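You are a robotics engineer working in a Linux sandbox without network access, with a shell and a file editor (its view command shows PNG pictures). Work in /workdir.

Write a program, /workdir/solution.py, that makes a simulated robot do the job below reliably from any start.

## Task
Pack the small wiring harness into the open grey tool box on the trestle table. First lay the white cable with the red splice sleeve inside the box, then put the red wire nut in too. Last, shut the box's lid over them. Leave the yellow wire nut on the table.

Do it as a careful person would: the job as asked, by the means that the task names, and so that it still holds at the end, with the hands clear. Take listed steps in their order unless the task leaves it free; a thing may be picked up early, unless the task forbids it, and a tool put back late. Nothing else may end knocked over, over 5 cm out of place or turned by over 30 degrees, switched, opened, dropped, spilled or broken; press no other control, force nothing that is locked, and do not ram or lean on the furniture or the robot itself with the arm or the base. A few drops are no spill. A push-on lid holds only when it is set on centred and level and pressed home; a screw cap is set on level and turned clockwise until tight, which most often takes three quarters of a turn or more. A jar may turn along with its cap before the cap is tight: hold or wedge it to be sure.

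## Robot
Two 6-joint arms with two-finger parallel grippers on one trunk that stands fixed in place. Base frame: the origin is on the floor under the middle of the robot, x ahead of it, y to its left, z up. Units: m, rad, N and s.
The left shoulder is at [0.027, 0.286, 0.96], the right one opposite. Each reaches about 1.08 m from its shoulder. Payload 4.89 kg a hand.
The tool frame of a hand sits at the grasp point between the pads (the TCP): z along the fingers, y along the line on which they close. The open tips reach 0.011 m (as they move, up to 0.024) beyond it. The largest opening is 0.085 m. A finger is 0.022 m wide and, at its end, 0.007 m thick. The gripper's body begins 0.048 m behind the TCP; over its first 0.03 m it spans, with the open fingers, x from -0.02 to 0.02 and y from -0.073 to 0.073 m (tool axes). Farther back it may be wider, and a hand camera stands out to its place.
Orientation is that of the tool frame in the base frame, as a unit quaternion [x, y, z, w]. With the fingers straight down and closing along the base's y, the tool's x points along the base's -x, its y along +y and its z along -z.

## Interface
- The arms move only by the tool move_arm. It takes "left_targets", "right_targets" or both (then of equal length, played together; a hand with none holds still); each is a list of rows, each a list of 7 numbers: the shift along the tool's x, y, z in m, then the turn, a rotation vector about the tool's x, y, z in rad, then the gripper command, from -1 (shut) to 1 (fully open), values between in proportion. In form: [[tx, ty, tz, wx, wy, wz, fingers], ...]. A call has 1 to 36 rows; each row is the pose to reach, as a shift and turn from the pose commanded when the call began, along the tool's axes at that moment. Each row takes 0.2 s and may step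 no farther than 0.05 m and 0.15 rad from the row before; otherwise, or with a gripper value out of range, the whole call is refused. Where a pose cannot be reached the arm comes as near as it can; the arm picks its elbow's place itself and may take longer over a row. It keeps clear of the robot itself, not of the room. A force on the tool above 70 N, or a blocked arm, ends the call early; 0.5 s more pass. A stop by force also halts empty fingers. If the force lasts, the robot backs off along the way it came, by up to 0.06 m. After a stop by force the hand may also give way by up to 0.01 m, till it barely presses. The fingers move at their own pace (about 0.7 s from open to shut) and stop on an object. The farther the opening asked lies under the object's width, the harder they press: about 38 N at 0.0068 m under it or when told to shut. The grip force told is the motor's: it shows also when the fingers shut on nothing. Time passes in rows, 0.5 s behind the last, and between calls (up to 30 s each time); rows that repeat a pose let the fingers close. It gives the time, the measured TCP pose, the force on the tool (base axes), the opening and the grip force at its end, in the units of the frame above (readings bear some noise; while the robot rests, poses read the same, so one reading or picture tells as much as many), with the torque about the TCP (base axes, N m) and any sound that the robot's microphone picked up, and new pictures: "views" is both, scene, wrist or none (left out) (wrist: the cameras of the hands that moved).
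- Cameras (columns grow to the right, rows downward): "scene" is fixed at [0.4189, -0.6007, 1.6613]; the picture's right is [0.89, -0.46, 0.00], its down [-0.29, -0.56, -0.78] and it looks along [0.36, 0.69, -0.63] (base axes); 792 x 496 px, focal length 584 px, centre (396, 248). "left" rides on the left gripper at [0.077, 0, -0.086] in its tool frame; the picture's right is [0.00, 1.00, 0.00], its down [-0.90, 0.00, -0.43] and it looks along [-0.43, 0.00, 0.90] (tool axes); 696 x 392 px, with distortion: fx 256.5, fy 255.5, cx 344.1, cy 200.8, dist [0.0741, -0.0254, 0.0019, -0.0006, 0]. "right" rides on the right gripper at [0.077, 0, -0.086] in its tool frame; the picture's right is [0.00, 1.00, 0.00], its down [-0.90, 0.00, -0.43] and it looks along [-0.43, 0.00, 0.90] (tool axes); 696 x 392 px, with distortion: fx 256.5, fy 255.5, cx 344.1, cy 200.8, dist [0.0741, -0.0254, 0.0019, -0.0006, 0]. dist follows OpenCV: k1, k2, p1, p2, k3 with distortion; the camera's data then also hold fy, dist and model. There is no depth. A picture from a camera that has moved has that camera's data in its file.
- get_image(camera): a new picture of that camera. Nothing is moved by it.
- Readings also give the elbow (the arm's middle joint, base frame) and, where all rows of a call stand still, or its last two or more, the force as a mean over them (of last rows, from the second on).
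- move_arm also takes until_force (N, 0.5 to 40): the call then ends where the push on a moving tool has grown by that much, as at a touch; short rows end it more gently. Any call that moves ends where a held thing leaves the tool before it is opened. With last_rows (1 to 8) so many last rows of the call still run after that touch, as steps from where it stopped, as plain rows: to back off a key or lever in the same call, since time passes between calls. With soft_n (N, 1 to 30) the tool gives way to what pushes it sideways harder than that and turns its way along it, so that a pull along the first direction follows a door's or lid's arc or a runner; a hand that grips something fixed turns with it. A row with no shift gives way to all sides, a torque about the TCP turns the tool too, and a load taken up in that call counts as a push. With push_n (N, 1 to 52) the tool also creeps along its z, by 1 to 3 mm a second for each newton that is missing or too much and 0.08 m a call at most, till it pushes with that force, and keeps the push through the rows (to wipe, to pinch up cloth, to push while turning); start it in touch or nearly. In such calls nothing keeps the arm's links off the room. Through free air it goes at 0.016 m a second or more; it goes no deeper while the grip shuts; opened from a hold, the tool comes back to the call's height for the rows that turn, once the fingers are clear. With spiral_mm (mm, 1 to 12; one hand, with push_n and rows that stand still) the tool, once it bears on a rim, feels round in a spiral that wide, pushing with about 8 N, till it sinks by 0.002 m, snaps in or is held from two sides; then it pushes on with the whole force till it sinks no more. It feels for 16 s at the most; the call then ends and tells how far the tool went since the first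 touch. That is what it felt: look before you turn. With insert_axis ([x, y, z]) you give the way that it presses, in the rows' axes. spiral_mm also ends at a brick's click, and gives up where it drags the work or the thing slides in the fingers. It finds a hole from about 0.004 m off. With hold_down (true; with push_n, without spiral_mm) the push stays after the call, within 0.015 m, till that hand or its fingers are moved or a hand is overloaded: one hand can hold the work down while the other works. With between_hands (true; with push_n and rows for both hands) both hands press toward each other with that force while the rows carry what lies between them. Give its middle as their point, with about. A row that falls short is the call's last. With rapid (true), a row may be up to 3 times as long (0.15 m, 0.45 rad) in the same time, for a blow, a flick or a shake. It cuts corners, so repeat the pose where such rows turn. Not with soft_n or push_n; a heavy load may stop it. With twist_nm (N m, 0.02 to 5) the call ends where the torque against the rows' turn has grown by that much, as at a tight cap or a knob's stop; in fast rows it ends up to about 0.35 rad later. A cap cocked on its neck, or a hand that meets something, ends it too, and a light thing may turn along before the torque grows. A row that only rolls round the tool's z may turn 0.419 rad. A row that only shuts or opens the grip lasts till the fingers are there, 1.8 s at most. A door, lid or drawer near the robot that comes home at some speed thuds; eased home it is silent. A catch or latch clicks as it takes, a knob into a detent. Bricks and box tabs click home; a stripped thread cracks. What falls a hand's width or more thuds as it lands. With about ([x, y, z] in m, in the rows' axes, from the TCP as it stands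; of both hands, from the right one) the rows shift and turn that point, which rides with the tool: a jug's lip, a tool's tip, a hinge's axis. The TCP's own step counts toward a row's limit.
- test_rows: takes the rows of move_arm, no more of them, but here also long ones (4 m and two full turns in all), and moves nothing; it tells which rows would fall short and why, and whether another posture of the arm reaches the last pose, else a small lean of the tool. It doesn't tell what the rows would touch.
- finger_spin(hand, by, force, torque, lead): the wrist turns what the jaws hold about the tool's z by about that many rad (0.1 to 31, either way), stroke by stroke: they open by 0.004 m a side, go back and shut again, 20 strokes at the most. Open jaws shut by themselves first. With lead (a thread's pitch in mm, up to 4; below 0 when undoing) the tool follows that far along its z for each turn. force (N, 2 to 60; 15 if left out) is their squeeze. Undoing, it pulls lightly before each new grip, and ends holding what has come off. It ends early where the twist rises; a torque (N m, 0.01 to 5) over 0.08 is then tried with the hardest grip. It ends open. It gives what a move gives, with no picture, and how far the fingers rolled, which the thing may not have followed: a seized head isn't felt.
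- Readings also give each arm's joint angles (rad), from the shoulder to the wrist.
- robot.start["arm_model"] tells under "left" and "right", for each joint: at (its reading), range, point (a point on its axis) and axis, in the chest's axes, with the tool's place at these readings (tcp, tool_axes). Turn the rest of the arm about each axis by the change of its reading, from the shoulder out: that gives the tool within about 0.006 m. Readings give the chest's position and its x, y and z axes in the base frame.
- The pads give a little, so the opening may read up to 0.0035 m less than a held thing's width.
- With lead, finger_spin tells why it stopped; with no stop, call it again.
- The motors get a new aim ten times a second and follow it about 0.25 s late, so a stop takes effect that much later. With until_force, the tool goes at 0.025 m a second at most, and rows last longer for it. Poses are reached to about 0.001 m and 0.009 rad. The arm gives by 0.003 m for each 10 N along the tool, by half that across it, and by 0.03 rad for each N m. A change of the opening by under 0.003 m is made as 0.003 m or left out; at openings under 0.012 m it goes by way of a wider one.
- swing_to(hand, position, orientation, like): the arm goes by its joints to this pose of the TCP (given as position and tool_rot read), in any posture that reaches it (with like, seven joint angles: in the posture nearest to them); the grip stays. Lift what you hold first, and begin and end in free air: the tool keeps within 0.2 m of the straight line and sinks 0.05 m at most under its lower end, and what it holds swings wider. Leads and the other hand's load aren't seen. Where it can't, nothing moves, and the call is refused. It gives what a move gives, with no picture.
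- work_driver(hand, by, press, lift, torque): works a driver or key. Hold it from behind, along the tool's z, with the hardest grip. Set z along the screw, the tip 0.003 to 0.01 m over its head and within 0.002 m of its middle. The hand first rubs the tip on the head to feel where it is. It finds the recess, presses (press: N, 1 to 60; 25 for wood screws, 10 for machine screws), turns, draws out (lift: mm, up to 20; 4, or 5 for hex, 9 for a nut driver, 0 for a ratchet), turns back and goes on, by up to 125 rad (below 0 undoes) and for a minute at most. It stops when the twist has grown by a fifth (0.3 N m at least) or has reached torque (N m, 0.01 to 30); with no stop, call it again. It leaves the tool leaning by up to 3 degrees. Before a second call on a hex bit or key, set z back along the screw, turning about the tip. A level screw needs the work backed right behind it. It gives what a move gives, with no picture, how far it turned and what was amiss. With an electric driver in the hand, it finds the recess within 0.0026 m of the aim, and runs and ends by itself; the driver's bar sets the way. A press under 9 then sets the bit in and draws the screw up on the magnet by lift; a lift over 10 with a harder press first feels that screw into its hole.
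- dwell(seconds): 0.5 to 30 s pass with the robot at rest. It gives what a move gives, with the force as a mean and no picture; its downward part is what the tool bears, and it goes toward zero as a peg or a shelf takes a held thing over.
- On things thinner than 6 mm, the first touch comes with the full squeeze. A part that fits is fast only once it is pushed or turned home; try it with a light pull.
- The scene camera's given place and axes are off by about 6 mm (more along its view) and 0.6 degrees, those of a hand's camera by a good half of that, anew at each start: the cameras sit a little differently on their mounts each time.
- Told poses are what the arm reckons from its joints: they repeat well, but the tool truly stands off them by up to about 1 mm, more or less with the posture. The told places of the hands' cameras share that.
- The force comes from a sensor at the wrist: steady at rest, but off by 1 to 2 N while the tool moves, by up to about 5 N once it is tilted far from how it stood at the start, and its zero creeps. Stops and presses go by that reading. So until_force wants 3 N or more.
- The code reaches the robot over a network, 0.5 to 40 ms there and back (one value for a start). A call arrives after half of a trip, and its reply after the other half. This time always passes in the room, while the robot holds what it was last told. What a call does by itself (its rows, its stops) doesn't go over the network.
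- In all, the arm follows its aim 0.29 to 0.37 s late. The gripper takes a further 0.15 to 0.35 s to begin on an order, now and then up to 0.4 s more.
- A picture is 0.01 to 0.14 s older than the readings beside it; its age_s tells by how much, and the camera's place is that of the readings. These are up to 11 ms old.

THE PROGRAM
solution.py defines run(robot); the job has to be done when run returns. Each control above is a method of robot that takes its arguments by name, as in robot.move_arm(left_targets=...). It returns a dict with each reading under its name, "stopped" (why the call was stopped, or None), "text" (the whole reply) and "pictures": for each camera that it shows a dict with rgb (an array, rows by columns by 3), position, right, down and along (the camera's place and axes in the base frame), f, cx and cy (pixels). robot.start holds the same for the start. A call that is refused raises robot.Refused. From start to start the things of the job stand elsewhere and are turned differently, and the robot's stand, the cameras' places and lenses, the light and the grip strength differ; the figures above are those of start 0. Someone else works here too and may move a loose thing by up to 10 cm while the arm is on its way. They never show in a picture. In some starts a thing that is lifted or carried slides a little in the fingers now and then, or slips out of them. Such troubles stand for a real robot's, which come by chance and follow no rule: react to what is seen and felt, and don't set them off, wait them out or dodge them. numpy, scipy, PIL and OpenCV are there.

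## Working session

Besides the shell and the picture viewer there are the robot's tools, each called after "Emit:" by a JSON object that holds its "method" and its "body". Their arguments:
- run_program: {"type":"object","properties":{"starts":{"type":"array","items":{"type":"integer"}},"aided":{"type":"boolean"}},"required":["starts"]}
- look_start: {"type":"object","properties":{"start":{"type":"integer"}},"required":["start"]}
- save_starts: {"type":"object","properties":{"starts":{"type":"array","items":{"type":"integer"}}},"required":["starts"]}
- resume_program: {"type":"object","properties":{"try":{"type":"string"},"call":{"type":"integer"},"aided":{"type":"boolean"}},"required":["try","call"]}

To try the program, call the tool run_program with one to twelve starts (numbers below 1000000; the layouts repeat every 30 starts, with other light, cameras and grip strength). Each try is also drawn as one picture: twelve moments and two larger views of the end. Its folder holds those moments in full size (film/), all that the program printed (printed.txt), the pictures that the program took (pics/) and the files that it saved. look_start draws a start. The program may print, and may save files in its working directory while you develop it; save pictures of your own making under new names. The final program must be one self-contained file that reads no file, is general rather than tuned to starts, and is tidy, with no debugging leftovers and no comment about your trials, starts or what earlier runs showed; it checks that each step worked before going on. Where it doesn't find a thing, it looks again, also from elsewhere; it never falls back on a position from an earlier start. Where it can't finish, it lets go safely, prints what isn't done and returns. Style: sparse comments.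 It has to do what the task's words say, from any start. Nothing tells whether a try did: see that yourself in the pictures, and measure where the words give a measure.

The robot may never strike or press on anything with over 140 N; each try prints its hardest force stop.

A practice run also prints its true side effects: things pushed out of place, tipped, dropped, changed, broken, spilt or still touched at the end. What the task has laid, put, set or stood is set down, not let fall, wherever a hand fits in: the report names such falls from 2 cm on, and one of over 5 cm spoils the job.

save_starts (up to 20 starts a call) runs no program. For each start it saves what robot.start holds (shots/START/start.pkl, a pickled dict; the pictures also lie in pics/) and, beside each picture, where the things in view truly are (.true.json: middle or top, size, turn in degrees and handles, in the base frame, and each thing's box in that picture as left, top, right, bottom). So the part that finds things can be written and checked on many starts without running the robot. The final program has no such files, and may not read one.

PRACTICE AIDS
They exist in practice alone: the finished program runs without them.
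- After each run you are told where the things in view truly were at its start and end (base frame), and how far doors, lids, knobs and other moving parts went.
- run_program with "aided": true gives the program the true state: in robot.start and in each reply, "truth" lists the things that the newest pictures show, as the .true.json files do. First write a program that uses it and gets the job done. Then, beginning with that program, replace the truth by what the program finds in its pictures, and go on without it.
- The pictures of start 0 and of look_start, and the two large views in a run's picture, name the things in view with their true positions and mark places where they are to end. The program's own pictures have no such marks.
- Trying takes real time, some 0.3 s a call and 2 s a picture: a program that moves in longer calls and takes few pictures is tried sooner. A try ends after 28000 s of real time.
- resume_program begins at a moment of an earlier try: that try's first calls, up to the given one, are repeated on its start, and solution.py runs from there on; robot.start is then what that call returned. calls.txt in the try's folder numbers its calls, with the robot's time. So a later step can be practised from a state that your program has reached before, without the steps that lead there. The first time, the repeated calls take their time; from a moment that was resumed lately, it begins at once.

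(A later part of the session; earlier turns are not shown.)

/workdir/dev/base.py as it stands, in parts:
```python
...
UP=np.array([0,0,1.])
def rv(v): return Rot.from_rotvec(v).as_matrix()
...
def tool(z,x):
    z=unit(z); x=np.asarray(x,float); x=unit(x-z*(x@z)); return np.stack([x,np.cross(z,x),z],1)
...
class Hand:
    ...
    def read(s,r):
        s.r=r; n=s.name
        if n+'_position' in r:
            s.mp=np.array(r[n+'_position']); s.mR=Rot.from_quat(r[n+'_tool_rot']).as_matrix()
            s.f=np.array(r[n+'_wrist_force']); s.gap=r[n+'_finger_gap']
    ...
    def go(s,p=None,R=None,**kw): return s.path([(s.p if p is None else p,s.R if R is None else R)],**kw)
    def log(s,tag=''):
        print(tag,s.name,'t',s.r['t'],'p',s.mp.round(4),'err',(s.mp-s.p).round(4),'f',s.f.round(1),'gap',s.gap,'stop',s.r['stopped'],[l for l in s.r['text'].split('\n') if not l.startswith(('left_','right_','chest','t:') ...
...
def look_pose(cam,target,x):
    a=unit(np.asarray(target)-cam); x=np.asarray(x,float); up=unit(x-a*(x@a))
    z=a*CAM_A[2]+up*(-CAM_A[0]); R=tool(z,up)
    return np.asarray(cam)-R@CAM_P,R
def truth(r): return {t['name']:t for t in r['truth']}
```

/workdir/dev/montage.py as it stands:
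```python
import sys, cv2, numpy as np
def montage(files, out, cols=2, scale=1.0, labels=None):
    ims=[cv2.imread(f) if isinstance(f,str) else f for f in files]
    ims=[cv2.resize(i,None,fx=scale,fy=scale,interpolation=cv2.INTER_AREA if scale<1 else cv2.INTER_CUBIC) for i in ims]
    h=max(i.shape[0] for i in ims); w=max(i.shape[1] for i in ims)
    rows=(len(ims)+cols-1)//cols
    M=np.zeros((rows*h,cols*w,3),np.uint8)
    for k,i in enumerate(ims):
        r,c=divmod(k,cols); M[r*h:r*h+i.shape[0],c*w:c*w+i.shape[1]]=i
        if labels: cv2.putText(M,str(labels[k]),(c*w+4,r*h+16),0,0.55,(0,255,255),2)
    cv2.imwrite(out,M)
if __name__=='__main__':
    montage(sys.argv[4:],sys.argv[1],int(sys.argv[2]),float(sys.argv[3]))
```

View /workdir/runs/003_start1/film.png

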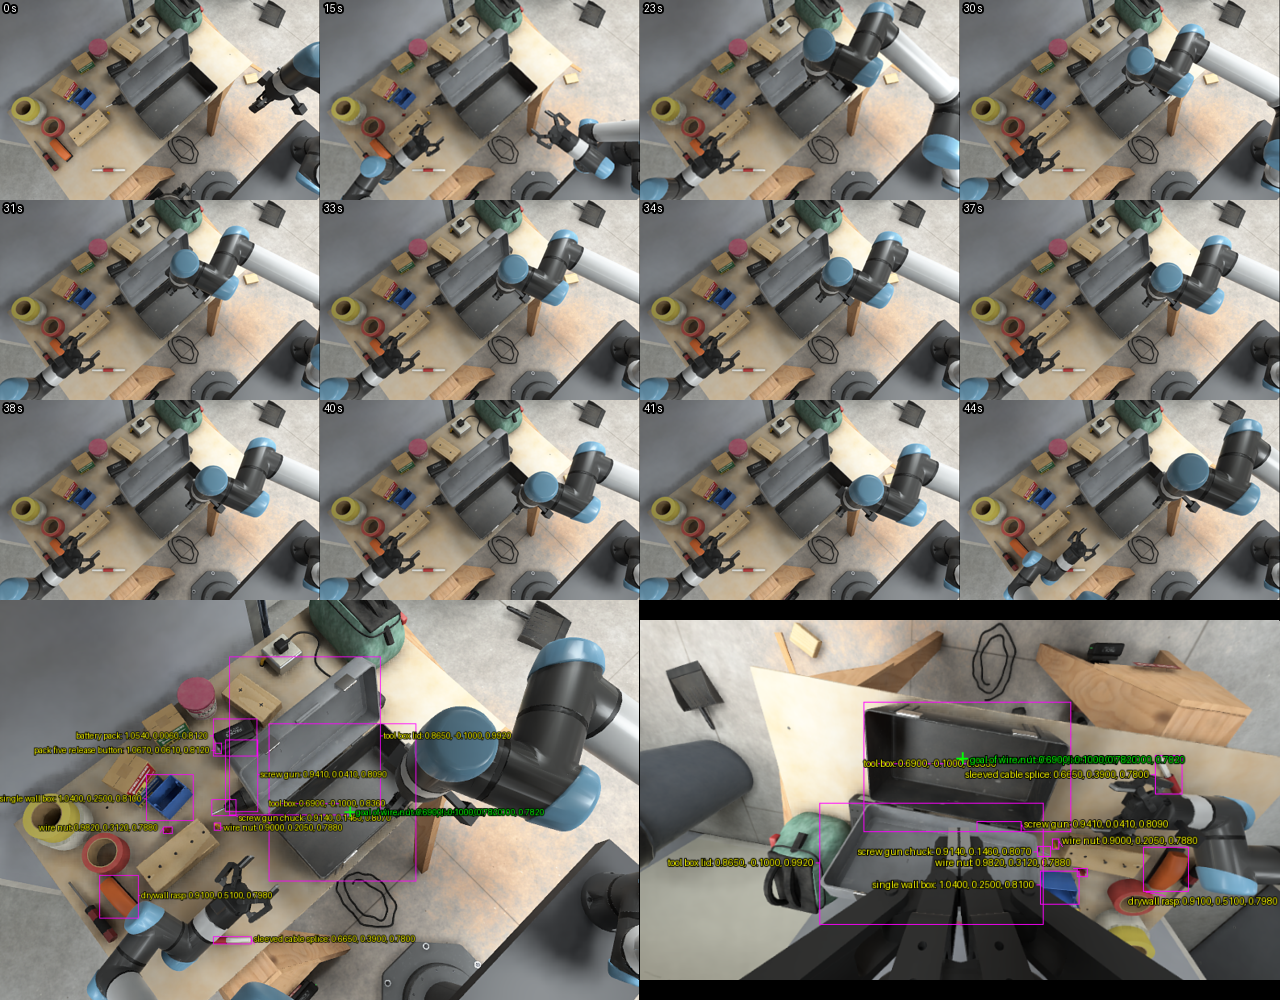

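```bash
cd /workdir; cat > dev/kin.py <<'E'
class Kin:
    """UR-type arm, described by the arm model that the robot gives."""
    def __init__(s,model,chest):
        P=np.array(model['point'])+chest; A=np.array(model['axis']); tcp=np.array(model['tcp'])+chest
        s.side=1.0 if P[0,1]>0 else -1.0
        s.base=np.array([P[0,0],P[0,1],P[1,2]])
        n=A[1]; flat=lambda v: np.linalg.norm(v-n*(v@n))
        s.upper,s.fore=flat(P[3]-P[1]),flat(P[4]-P[3])
        s.lateral=abs((P[5]-P[0])@n)
        d=P[6]-P[5]
        s.link=abs(d@A[5]); s.hand=abs((tcp-P[5])@A[6])
        s.range=np.delete(np.array(model['range']),2,0)
    def ik(s,p,R):
        p=np.asarray(p,float); z=R[...,:,2]; y=R[...,:,1]
        w3=p-s.hand*z; d=w3-s.base; rho=np.hypot(d[...,0],d[...,1])
        phi=np.arctan2(d[...,1],d[...,0])+s.side*np.arcsin(np.clip(s.lateral/rho,-1,1))
        o=np.zeros_like(phi); e=np.stack([np.cos(phi),np.sin(phi),o],-1); n=np.stack([-np.sin(phi),np.cos(phi),o],-1)
        u=np.cross(z,n); su=np.linalg.norm(u,axis=-1); u=u/np.maximum(su,1e-9)[...,None]
        w2=w3-s.link*u; dot=lambda a,b:(a*b).sum(-1)
        r=dot(w2-s.base,e); h=w2[...,2]-s.base[2]; D=np.hypot(r,h)
        el=np.arccos(np.clip((D*D-s.upper**2-s.fore**2)/(2*s.upper*s.fore),-1,1))
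        sh=np.arctan2(r,h)-np.arctan2(s.fore*np.sin(el),s.upper+s.fore*np.cos(el))
        w1=np.arctan2(u[...,2],dot(u,e))+sh+el
        w1=(w1+1.4)%(2*np.pi)-1.4
        q5=np.arccos(np.clip(-s.side*dot(z,n),-1,1))
        m=np.cross(u,z)
        q6=s.side*np.arctan2(dot(np.cross(m,y),-z),dot(m,y))
        q=np.stack([-s.side*phi,sh,el,w1,q5,q6],-1)
        elbow=s.base+s.upper*(np.sin(sh)[...,None]*e+np.cos(sh)[...,None]*UP)
        return q,dict(D=D,elbow=elbow,w2=w2,w3=w3,n=n,u=u,e=e)
E
cat > dev/t1.py <<'E'
exec(open('dev/base.py').read()); exec(open('dev/kin.py').read())
d=pickle.load(open('shots/1/start.pkl','rb'))
for h in ('left','right'):
    K=Kin(d['arm_model'][h],np.array(d['chest position'])); print(vars(K))
    q,g=K.ik(d[h+'_position'],Rot.from_quat(d[h+'_tool_rot']).as_matrix()); print(q.round(3),d[h+'_joint angles'],g['elbow'],d[h+'_elbow'])
print(K.ik([0.4646, -0.1075, 1.0945],Rot.from_quat([0.732, 0.093, 0.675, -0.002]).as_matrix())[0], [0.616, 0.276, 0.0, 2.412, 4.159, 2.054, 3.065])
E
python3 dev/t1.py; python3 dev/montage.py view/a.png 2 1.3 runs/003_start1/pics/{001_right,002_right,005_left,025_left}.png; cat runs/003_start1/pics/001_right.json
```

```text
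{'side': 1.0, 'base': array([0.0599, 0.4201, 0.96  ]), 'upper': np.float64(0.4249750062433176), 'fore': np.float64(0.39199675474310025), 'lateral': np.float64(0.13402879999999998), 'link': np.float64(0.10004365000000001), 'hand': np.float64(0.24199373999999998), 'range': array([[-2.96706,  2.96706],
       [-1.65806,  1.95477],
       [ 0.03491,  2.86234],
       [-1.15192,  4.76475],
       [-2.96706,  2.96706],
       [-3.05433,  3.05433]])}
[ 0.122 -0.226  1.403  1.177  1.571  0.122] [0.122, -0.225, 0.0, 1.403, 1.176, 1.571, 0.122] [-0.03470932  0.4317126   1.37414729] [-0.0348, 0.425, 1.3738]
{'side': -1.0, 'base': array([ 0.0599, -0.4199,  0.96  ]), 'upper': np.float64(0.42496663128809364), 'fore': np.float64(0.39201918288243326), 'lateral': np.float64(0.13400122999999997), 'link': np.float64(0.09997816000000002), 'hand': np.float64(0.24204528999999997), 'range': array([[-2.96706,  2.96706],
       [-1.65806,  1.95477],
       [ 0.03491,  2.86234],
       [-1.15192,  4.76475],
       [-2.96706,  2.96706],
       [-3.05433,  3.05433]])}
[ 0.215 -0.15   1.382  1.23   1.57   0.213] [0.215, -0.15, 0.0, 1.382, 1.23, 1.571, 0.213] [-0.00201534 -0.43342006  1.38021463] [-0.0031, -0.427, 1.3801]
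[0.61568161 0.27599775 2.41186687 4.15811553 2.05505369 3.0651164 ] [0.616, 0.276, 0.0, 2.412, 4.159, 2.054, 3.065]
{"position": [0.6206, -0.1078, 1.3258], "right": [-0.004, 1.0, 0.004], "down": [0.9721, 0.0029, 0.2348], "along": [0.2347, 0.0048, -0.9721], "f": 256.5, "cx": 344.1, "cy": 200.8, "fy": 255.5, "dist": [0.0741, -0.0254, 0.0019, -0.0006, 0], "model": "radial", "age_s": 0.045}
```

View /workdir/view/a.png

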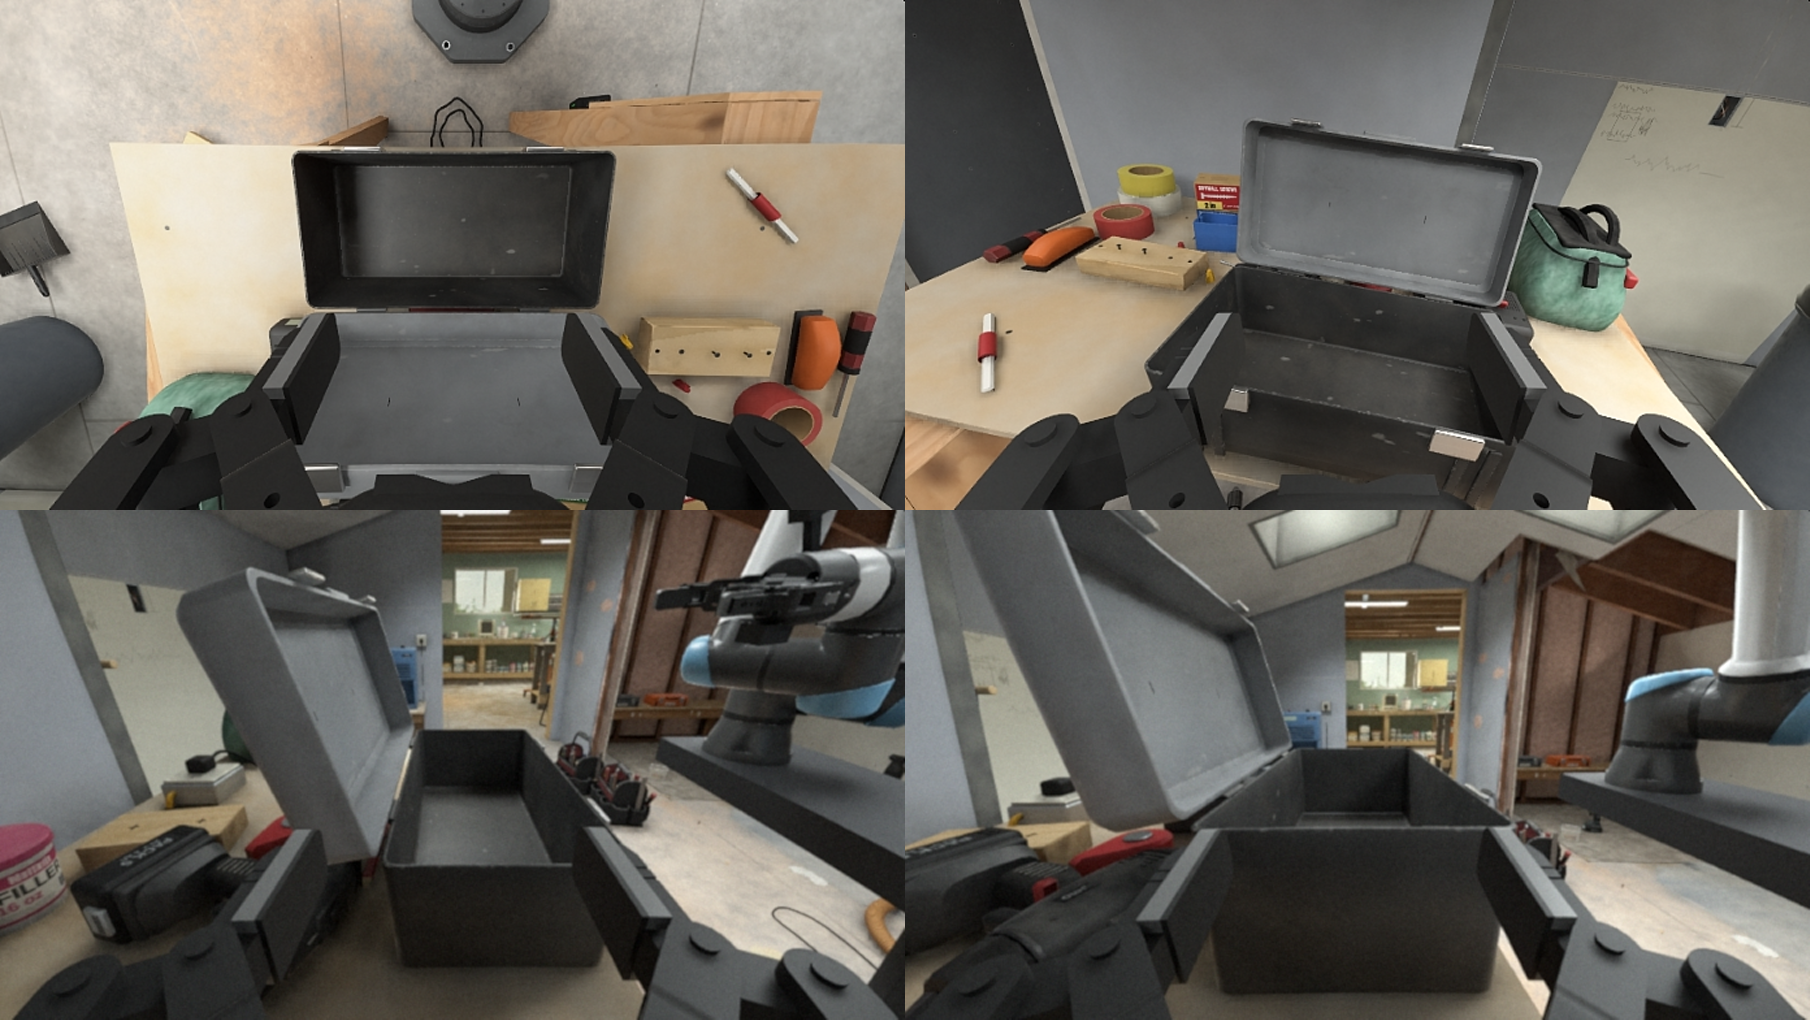

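```bash
cd /workdir; cat > dev/e1.py <<'E'
def run(robot):
    T=truth(robot.start)
    H=Hand(robot,'right'); L=Hand(robot,'left')
    b=T['tool box']; yaw=np.radians(b['yaw']); ex=np.array([np.cos(yaw),np.sin(yaw),0]); ey=np.cross(UP,ex)
    c=np.array([*b['centre'][:2],0.775])
    W=lambda x,y,z: c+ex*x+ey*y+UP*z
    def lid(th,r,n,x=0):
        t=np.radians(th); return W(x,0.106-r*np.cos(t)+n*np.sin(t),0.124+r*np.sin(t)+n*np.cos(t))
    p,R=look_pose(W(0.48,0.12,0.33),W(0,0.12,0.22),(0,1,1))
    R=R@rv([0,0,0])
    K=Kin(robot.start['arm_model']['left'],np.array(robot.start['chest position']))
    p,R=look_pose(W(0.45,0.12,0.36),W(0,0.1,0.18),(0,1,1)); print(K.ik(p,R)[0])
    R=tool(-UP*0.7-ex*0.7,ex); p=W(0.40,0.12,0.3); print(K.ik(p,R)[0])
    L.go(p,R,views='wrist'); L.log()
    R=tool(-UP,ey)
    H.go(W(0,0.3,0.42),R,g=-1,views='wrist'); H.log()
    H.go(lid(105,0.19,0.085)+UP*0.024,views='wrist'); H.log('down')
    for th in np.arange(102,0,-6):
        r=H.go(lid(th,0.19,0.062)+UP*0.024,step=0.007,views='scene'); H.log(f'th={th:.3f}')
        t=truth(r); print('   lid',t['tool box lid']['now'],t['tool box']['centre'],t['tool box']['yaw'])
        if th in (96,72,48,24,6): robot.get_image(camera='left')
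        if t['tool box lid']['now']<th-20: break
    r=H.go(H.p+UP*0.1,views='both'); robot.get_image(camera='left')
E
cat dev/base.py dev/kin.py dev/e1.py > solution.py
```

```text
(no output)
```

Emit:
{"method": "run_program", "body": {"starts": [2], "aided": true}}

```text
start 2: the program ran to its end; ended at 20 s after 15 calls; force stops 0; side effects: none; picture: runs/004_start2/film.png
truly, at the start (base frame, m): sleeved cable splice middle [0.71, 0.304, 0.78], turned -104.0 degrees; tool box middle [0.733, -0.158, 0.836], turned 84.0 degrees; wire nut middle [1.045, 0.362, 0.788], turned 39.0 degrees; tool box lid middle [0.559, -0.139, 0.992], turned to 105.0 degrees (shut 0.0, open 105.0)
truly, at the end (base frame, m): sleeved cable splice middle [0.71, 0.304, 0.78], turned -104.0 degrees; tool box middle [0.733, -0.158, 0.837], turned 84.0 degrees; wire nut middle [1.045, 0.362, 0.788], turned 39.0 degrees; tool box lid middle [0.732, -0.158, 0.946], turned to 2.4 degrees (shut 0.0, open 105.0); wire nut middle [0.95, 0.205, 0.788], turned 0.0 degrees; screw gun chuck middle [0.964, 0.146, 0.807], turned to -0.0 degrees (shut 0.0, open 360.0)
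truly, parts that move: tool box lid turns from 0 (shut) to 105 (open) degrees: 105 at the start, 2.4 to 105 on the way, 2.4 at the end; screw gun chuck turns from 0 (shut) to 360 (open) degrees: -0 at the start, -0 to -0 on the way, -0 at the end
[-0.26621607  0.66858276  1.28344279  0.21255515  0.37765027 -0.25702807]
[-0.22439451  0.2904214   1.51251707  1.49033098  0.83772435 -2.02075505]
 left t 3.9 p [0.6555 0.2522 1.0751] err [ 0.     -0.0002  0.0001] f [ 0.6 -1.2  1.8] gap 0.0853 stop None ["left joints allow a turn about the tool's z of: [1.047, -5.061]"]
 right t 6.0 p [ 0.4345 -0.1266  1.1952] err [-0.0001  0.      0.0002] f [-0.3 -0.3  0.1] gap 0.0 stop None ["right joints allow a turn about the tool's z of: [2.443, -3.491]"]
down right t 7.5 p [ 0.4972 -0.1337  1.0844] err [ 0.0002 -0.0005 -0.0001] f [ 0.4 -0.4 -0.8] gap 0.0 stop None ["right joints allow a turn about the tool's z of: [2.618, -3.491]"]
th=102.000 right t 9.2 p [ 0.5278 -0.1367  1.0961] err [-0.0002 -0.0002  0.0001] f [-2.6 -0.1  1. ] gap 0.0 stop None ["right joints allow a turn about the tool's z of: [2.618, -3.316]"]
   lid 99.9 [0.733, -0.158, 0.837] 84.0
th=96.000 right t 10.5 p [ 0.5462 -0.1386  1.105 ] err [-0.0003 -0.0002 -0.0005] f [-1.3  0.2 -0.3] gap 0.0 stop None ["right joints allow a turn about the tool's z of: [2.618, -3.316]"]
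   lid 94.5 [0.733, -0.158, 0.837] 84.0
th=90.000 right t 11.9 p [ 0.565  -0.1408  1.1125] err [-0.0009 -0.0004 -0.0005] f [-1.6 -0.7 -0.2] gap 0.0 stop None ["right joints allow a turn about the tool's z of: [2.618, -3.316]"]
   lid 89.0 [0.733, -0.158, 0.837] 84.0
th=84.000 right t 13.2 p [ 0.5855 -0.1427  1.118 ] err [-0.0005 -0.0001 -0.0004] f [-1.1 -0.4  0.5] gap 0.0 stop None ["right joints allow a turn about the tool's z of: [2.618, -3.316]"]
   lid 82.9 [0.733, -0.158, 0.837] 84.0
th=78.000 right t 14.5 p [ 0.6065 -0.1451  1.1215] err [-0.0001 -0.0004 -0.0002] f [-0.6  0.1 -0.7] gap 0.0 stop None ["right joints allow a turn about the tool's z of: [2.618, -3.316]"]
   lid 76.8 [0.733, -0.158, 0.837] 84.0
th=72.000 right t 15.8 p [ 0.627  -0.1473  1.1224] err [-0.0003 -0.0004 -0.0005] f [-1.1 -0.8 -0.5] gap 0.0 stop None ["right joints allow a turn about the tool's z of: [2.618, -3.316]"]
   lid 71.0 [0.733, -0.158, 0.837] 84.0
th=66.000 right t 17.2 p [ 0.6478 -0.1496  1.1218] err [-0.0003 -0.0005  0.    ] f [-0.3 -0.8  0.1] gap 0.0 stop None ["right joints allow a turn about the tool's z of: [2.618, -3.316]"]
   lid 50.1 [0.733, -0.158, 0.837] 84.0
th=60.000 right t 18.5 p [ 0.6687 -0.1517  1.1186] err [ 0.     -0.0005  0.0001] f [ 0.  -0.8  0.1] gap 0.0 stop None ["right joints allow a turn about the tool's z of: [2.618, -3.316]"]
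   lid 2.4 [0.733, -0.158, 0.837] 84.0
```

```bash
cd /workdir; ls runs/004_start2/pics/*.png; python3 dev/montage.py view/a.png 2 1.3 $(ls runs/004_start2/pics/*_left.png | tail -4) $(ls runs/004_start2/pics/*_right.png | tail -2) 
```

```text
runs/004_start2/pics/000_left.png
runs/004_start2/pics/000_right.png
runs/004_start2/pics/000_scene.png
runs/004_start2/pics/001_left.png
runs/004_start2/pics/002_right.png
runs/004_start2/pics/004_right.png
runs/004_start2/pics/005_scene.png
runs/004_start2/pics/006_scene.png
runs/004_start2/pics/007_left.png
runs/004_start2/pics/008_scene.png
runs/004_start2/pics/009_scene.png
runs/004_start2/pics/010_scene.png
runs/004_start2/pics/011_scene.png
runs/004_start2/pics/012_left.png
runs/004_start2/pics/013_scene.png
runs/004_start2/pics/014_scene.png
runs/004_start2/pics/015_right.png
runs/004_start2/pics/015_scene.png
runs/004_start2/pics/016_left.png
```

View /workdir/view/a.png

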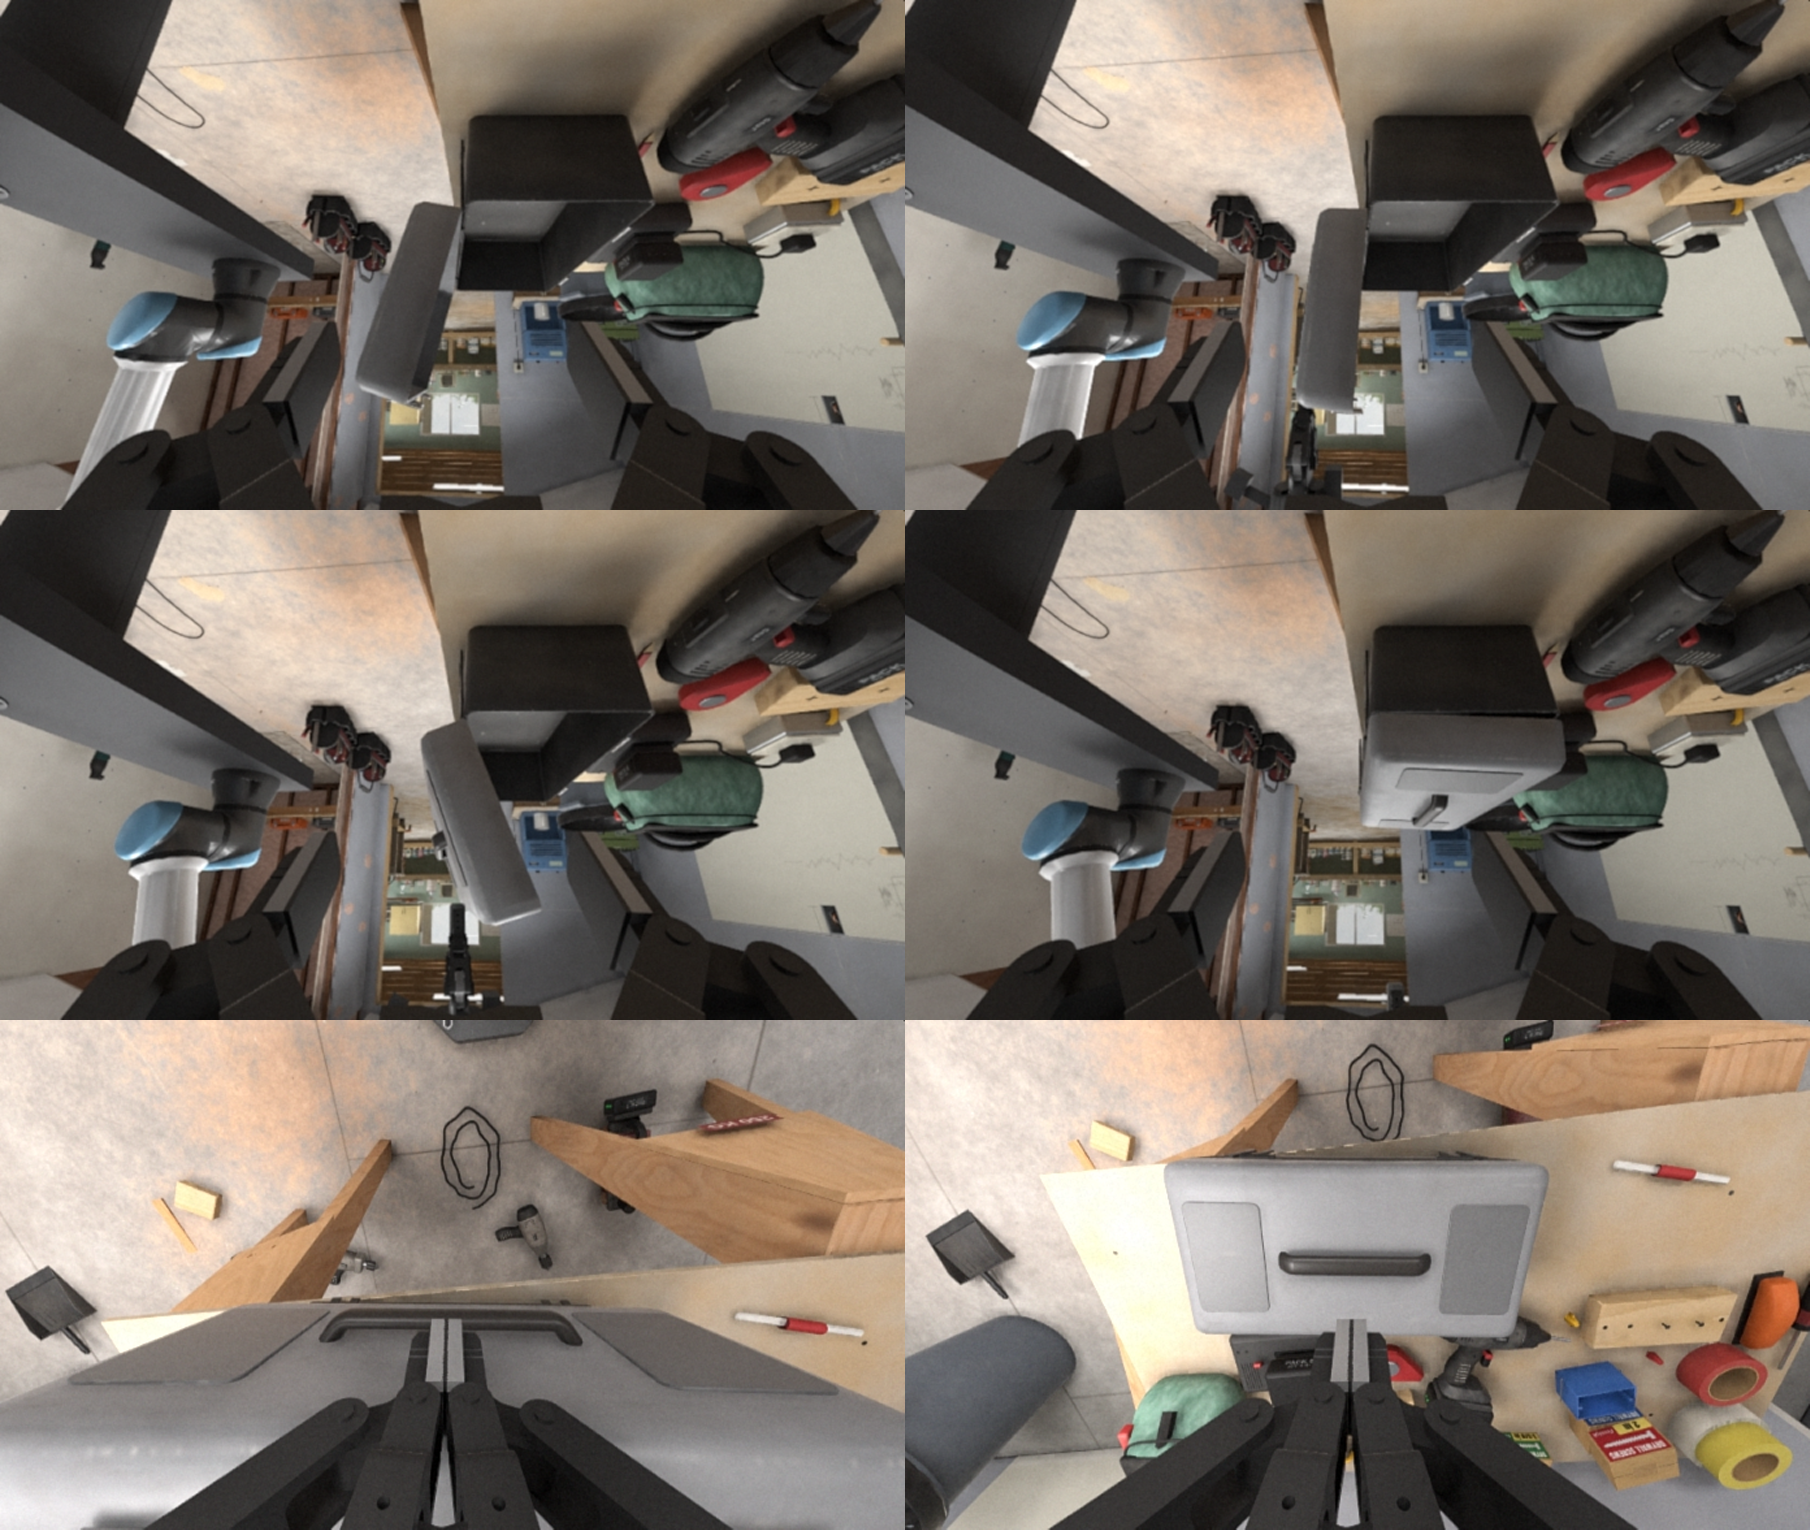

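```bash
cd /workdir; cat > dev/e1.py <<'E'
def run(robot):
    T=truth(robot.start)
    H=Hand(robot,'right'); H.g=-1
    b=T['tool box']; yaw=np.radians(b['yaw']); ex=np.array([np.cos(yaw),np.sin(yaw),0]); ey=np.cross(UP,ex)
    c=np.array([*b['centre'][:2],0.775])
    W=lambda x,y,z: c+ex*x+ey*y+UP*z
    H.go(W(0,-0.075,0.25)); H.log()
    H.go(W(0,-0.075,0.17),until_force=3,step=0.004); H.log('touch')
    for i in range(12):
        r=H.go(H.p-UP*0.002,views='wrist'); H.log(f'{i}')
        t=truth(r); print('   lid',t['tool box lid']['now'],t['tool box']['centre'],t['tool box']['yaw'])
        if H.f[2]>50: break
    r=H.go(H.p+UP*0.1,views='both'); H.log();  robot.get_image(camera='left')
E
cat dev/base.py dev/kin.py dev/e1.py > solution.py; sed -i 's/if not l.startswith((.left_.,.right_.,.chest.,.t:.))/if not l.startswith(("left_","right_","chest","t:","left joints","right joints"))/' dev/base.py solution.py
```

```text
(no output)
```

Emit:
{"method": "resume_program", "body": {"try": "004_start2", "call": 15, "aided": true}}

```text
start 2: the program ran to its end; ended at 37 s after 16 calls; force stops 0; side effects: none; picture: runs/005_start2/film.png
truly, at the start (base frame, m): sleeved cable splice middle [0.71, 0.304, 0.78], turned -104.0 degrees; tool box middle [0.733, -0.158, 0.836], turned 84.0 degrees; wire nut middle [1.045, 0.362, 0.788], turned 39.0 degrees; tool box lid middle [0.559, -0.139, 0.992], turned to 105.0 degrees (shut 0.0, open 105.0)
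truly, at the end (base frame, m): sleeved cable splice middle [0.71, 0.304, 0.78], turned -104.0 degrees; tool box middle [0.733, -0.158, 0.837], turned 84.0 degrees; wire nut middle [1.045, 0.362, 0.788], turned 39.0 degrees; tool box lid middle [0.734, -0.158, 0.942], turned to -0.0 degrees (shut 0.0, open 105.0); battery pack middle [0.975, -0.27, 0.861], turned -90.0 degrees; carpenter pencil middle [0.89, -0.1, 0.779], turned 90.0 degrees; table charger switch middle [0.957, -0.35, 0.837], turned to -0.0 degrees (shut 0.0, open 52.0); table charger middle [0.97, -0.3, 0.803], turned -90.0 degrees; chalk line reel middle [1.023, -0.105, 0.792], turned 60.0 degrees; screw gun middle [0.991, 0.041, 0.809], turned 75.0 degrees; screw gun direction switch middle [0.978, 0.048, 0.812], slid to 0.0 (shut 0.0, open 0.008); screw gun trigger middle [1.004, 0.054, 0.809], slid to -0.0 (shut 0.0, open 0.008); third cleat screw middle [0.95, 0.28, 0.808], slid to -0.0 (shut 0.0, open 0.016); wire nut middle [0.95, 0.205, 0.788], turned 0.0 degrees; screw gun chuck middle [0.964, 0.146, 0.807], turned to -0.0 degrees (shut 0.0, open 360.0); battery pack middle [1.104, 0.006, 0.812], turned 75.0 degrees
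truly, parts that move: tool box lid turns from 0 (shut) to 105 (open) degrees: 105 at the start, -0 to 105 on the way, -0 at the end; screw gun chuck turns from 0 (shut) to 360 (open) degrees: -0 at the start, -0 to -0 on the way, -0 at the end; table charger switch turns from 0 (shut) to 52 (open) degrees: -0 at the start, -0 to -0 on the way, -0 at the end; screw gun direction switch slides from 0 (shut) to 8 (open) mm: 0 at the start, 0 to 0 on the way, 0 at the end; screw gun trigger slides from 0 (shut) to 8 (open) mm: -0 at the start, -0 to -0 on the way, -0 at the end; third cleat screw slides from 0 (shut) to 16 (open) mm: -0 at the start, -0 to -0 on the way, -0 at the end
 right t 21.8 p [ 0.8077 -0.1665  1.0253] err [ 0.0001 -0.0007  0.0003] f [-0.4 -0.1 -0.1] gap 0.0 stop None []
touch right t 24.8 p [ 0.8078 -0.1666  0.986 ] err [0. 0. 0.] f [-0.2 -0.7  1.6] gap 0.0 stop stopped in row 12 (right hand): the force on the tool changed by as much as was asked; the commanded pose now lies on the row's line, as far along as the tool got ["stopped in row 12 (right hand): the force on the tool changed by as much as was asked; the commanded pose now lies on the row's line, as far along as the tool got"]
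0 right t 25.7 p [ 0.8079 -0.1666  0.9857] err [0.0001 0.     0.0017] f [ 0.3 -0.6  3.1] gap 0.0 stop None []
   lid 2.2 [0.733, -0.158, 0.837] 84.0
1 right t 26.6 p [ 0.8083 -0.1664  0.9852] err [0.0005 0.0002 0.0032] f [ 0.  -0.8  6. ] gap 0.0 stop None []
   lid 1.9 [0.733, -0.158, 0.837] 84.0
2 right t 27.6 p [ 0.8082 -0.1665  0.9842] err [0.0004 0.0001 0.0042] f [-0.2 -0.9  7.6] gap 0.0 stop None []
   lid 1.7 [0.733, -0.158, 0.837] 84.0
3 right t 28.5 p [ 0.8082 -0.1665  0.9838] err [0.0004 0.0001 0.0058] f [ 0.8 -2.3  9.8] gap 0.0 stop None []
   lid 1.6 [0.733, -0.158, 0.837] 84.0
4 right t 29.4 p [ 0.8091 -0.1667  0.9812] err [ 0.0013 -0.0001  0.0052] f [ 2.8 -2.4  8.3] gap 0.0 stop None []
   lid 0.9 [0.733, -0.158, 0.837] 84.0
5 right t 30.3 p [ 0.8095 -0.1666  0.98  ] err [0.0017 0.     0.006 ] f [4.5 0.  9.2] gap 0.0 stop None ['heard: click']
   lid 0.4 [0.733, -0.158, 0.837] 84.0
6 right t 31.2 p [ 0.8099 -0.1666  0.9787] err [0.0021 0.     0.0067] f [ 5.5 -2.1 11.5] gap 0.0 stop None []
   lid 0.1 [0.733, -0.158, 0.837] 84.0
7 right t 32.2 p [ 0.81   -0.1666  0.9785] err [0.0022 0.     0.0085] f [ 5.  -1.8 13.8] gap 0.0 stop None []
   lid -0.0 [0.733, -0.158, 0.837] 84.0
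8 right t 33.1 p [ 0.81   -0.1666  0.9785] err [0.0022 0.     0.0105] f [ 4.4 -2.3 17.8] gap 0.0 stop None []
   lid -0.0 [0.733, -0.158, 0.837] 84.0
9 right t 34.0 p [ 0.81   -0.1666  0.9784] err [0.0022 0.     0.0124] f [ 4.2 -2.7 21.4] gap 0.0 stop None []
   lid -0.0 [0.733, -0.158, 0.837] 84.0
10 right t 34.9 p [ 0.8099 -0.1666  0.9784] err [0.0021 0.     0.0144] f [ 3.6 -2.8 25.2] gap 0.0 stop None []
   lid -0.0 [0.733, -0.158, 0.837] 84.0
11 right t 35.9 p [ 0.8099 -0.1666  0.9784] err [0.0021 0.     0.0164] f [ 3.4 -2.7 28.6] gap 0.0 stop None []
   lid -0.0 [0.733, -0.158, 0.837] 84.0
 right t 37.2 p [ 0.8079 -0.1659  1.0617] err [ 0.0001  0.0007 -0.0003] f [ 0.   0.2 -0.3] gap 0.0 stop None []
```

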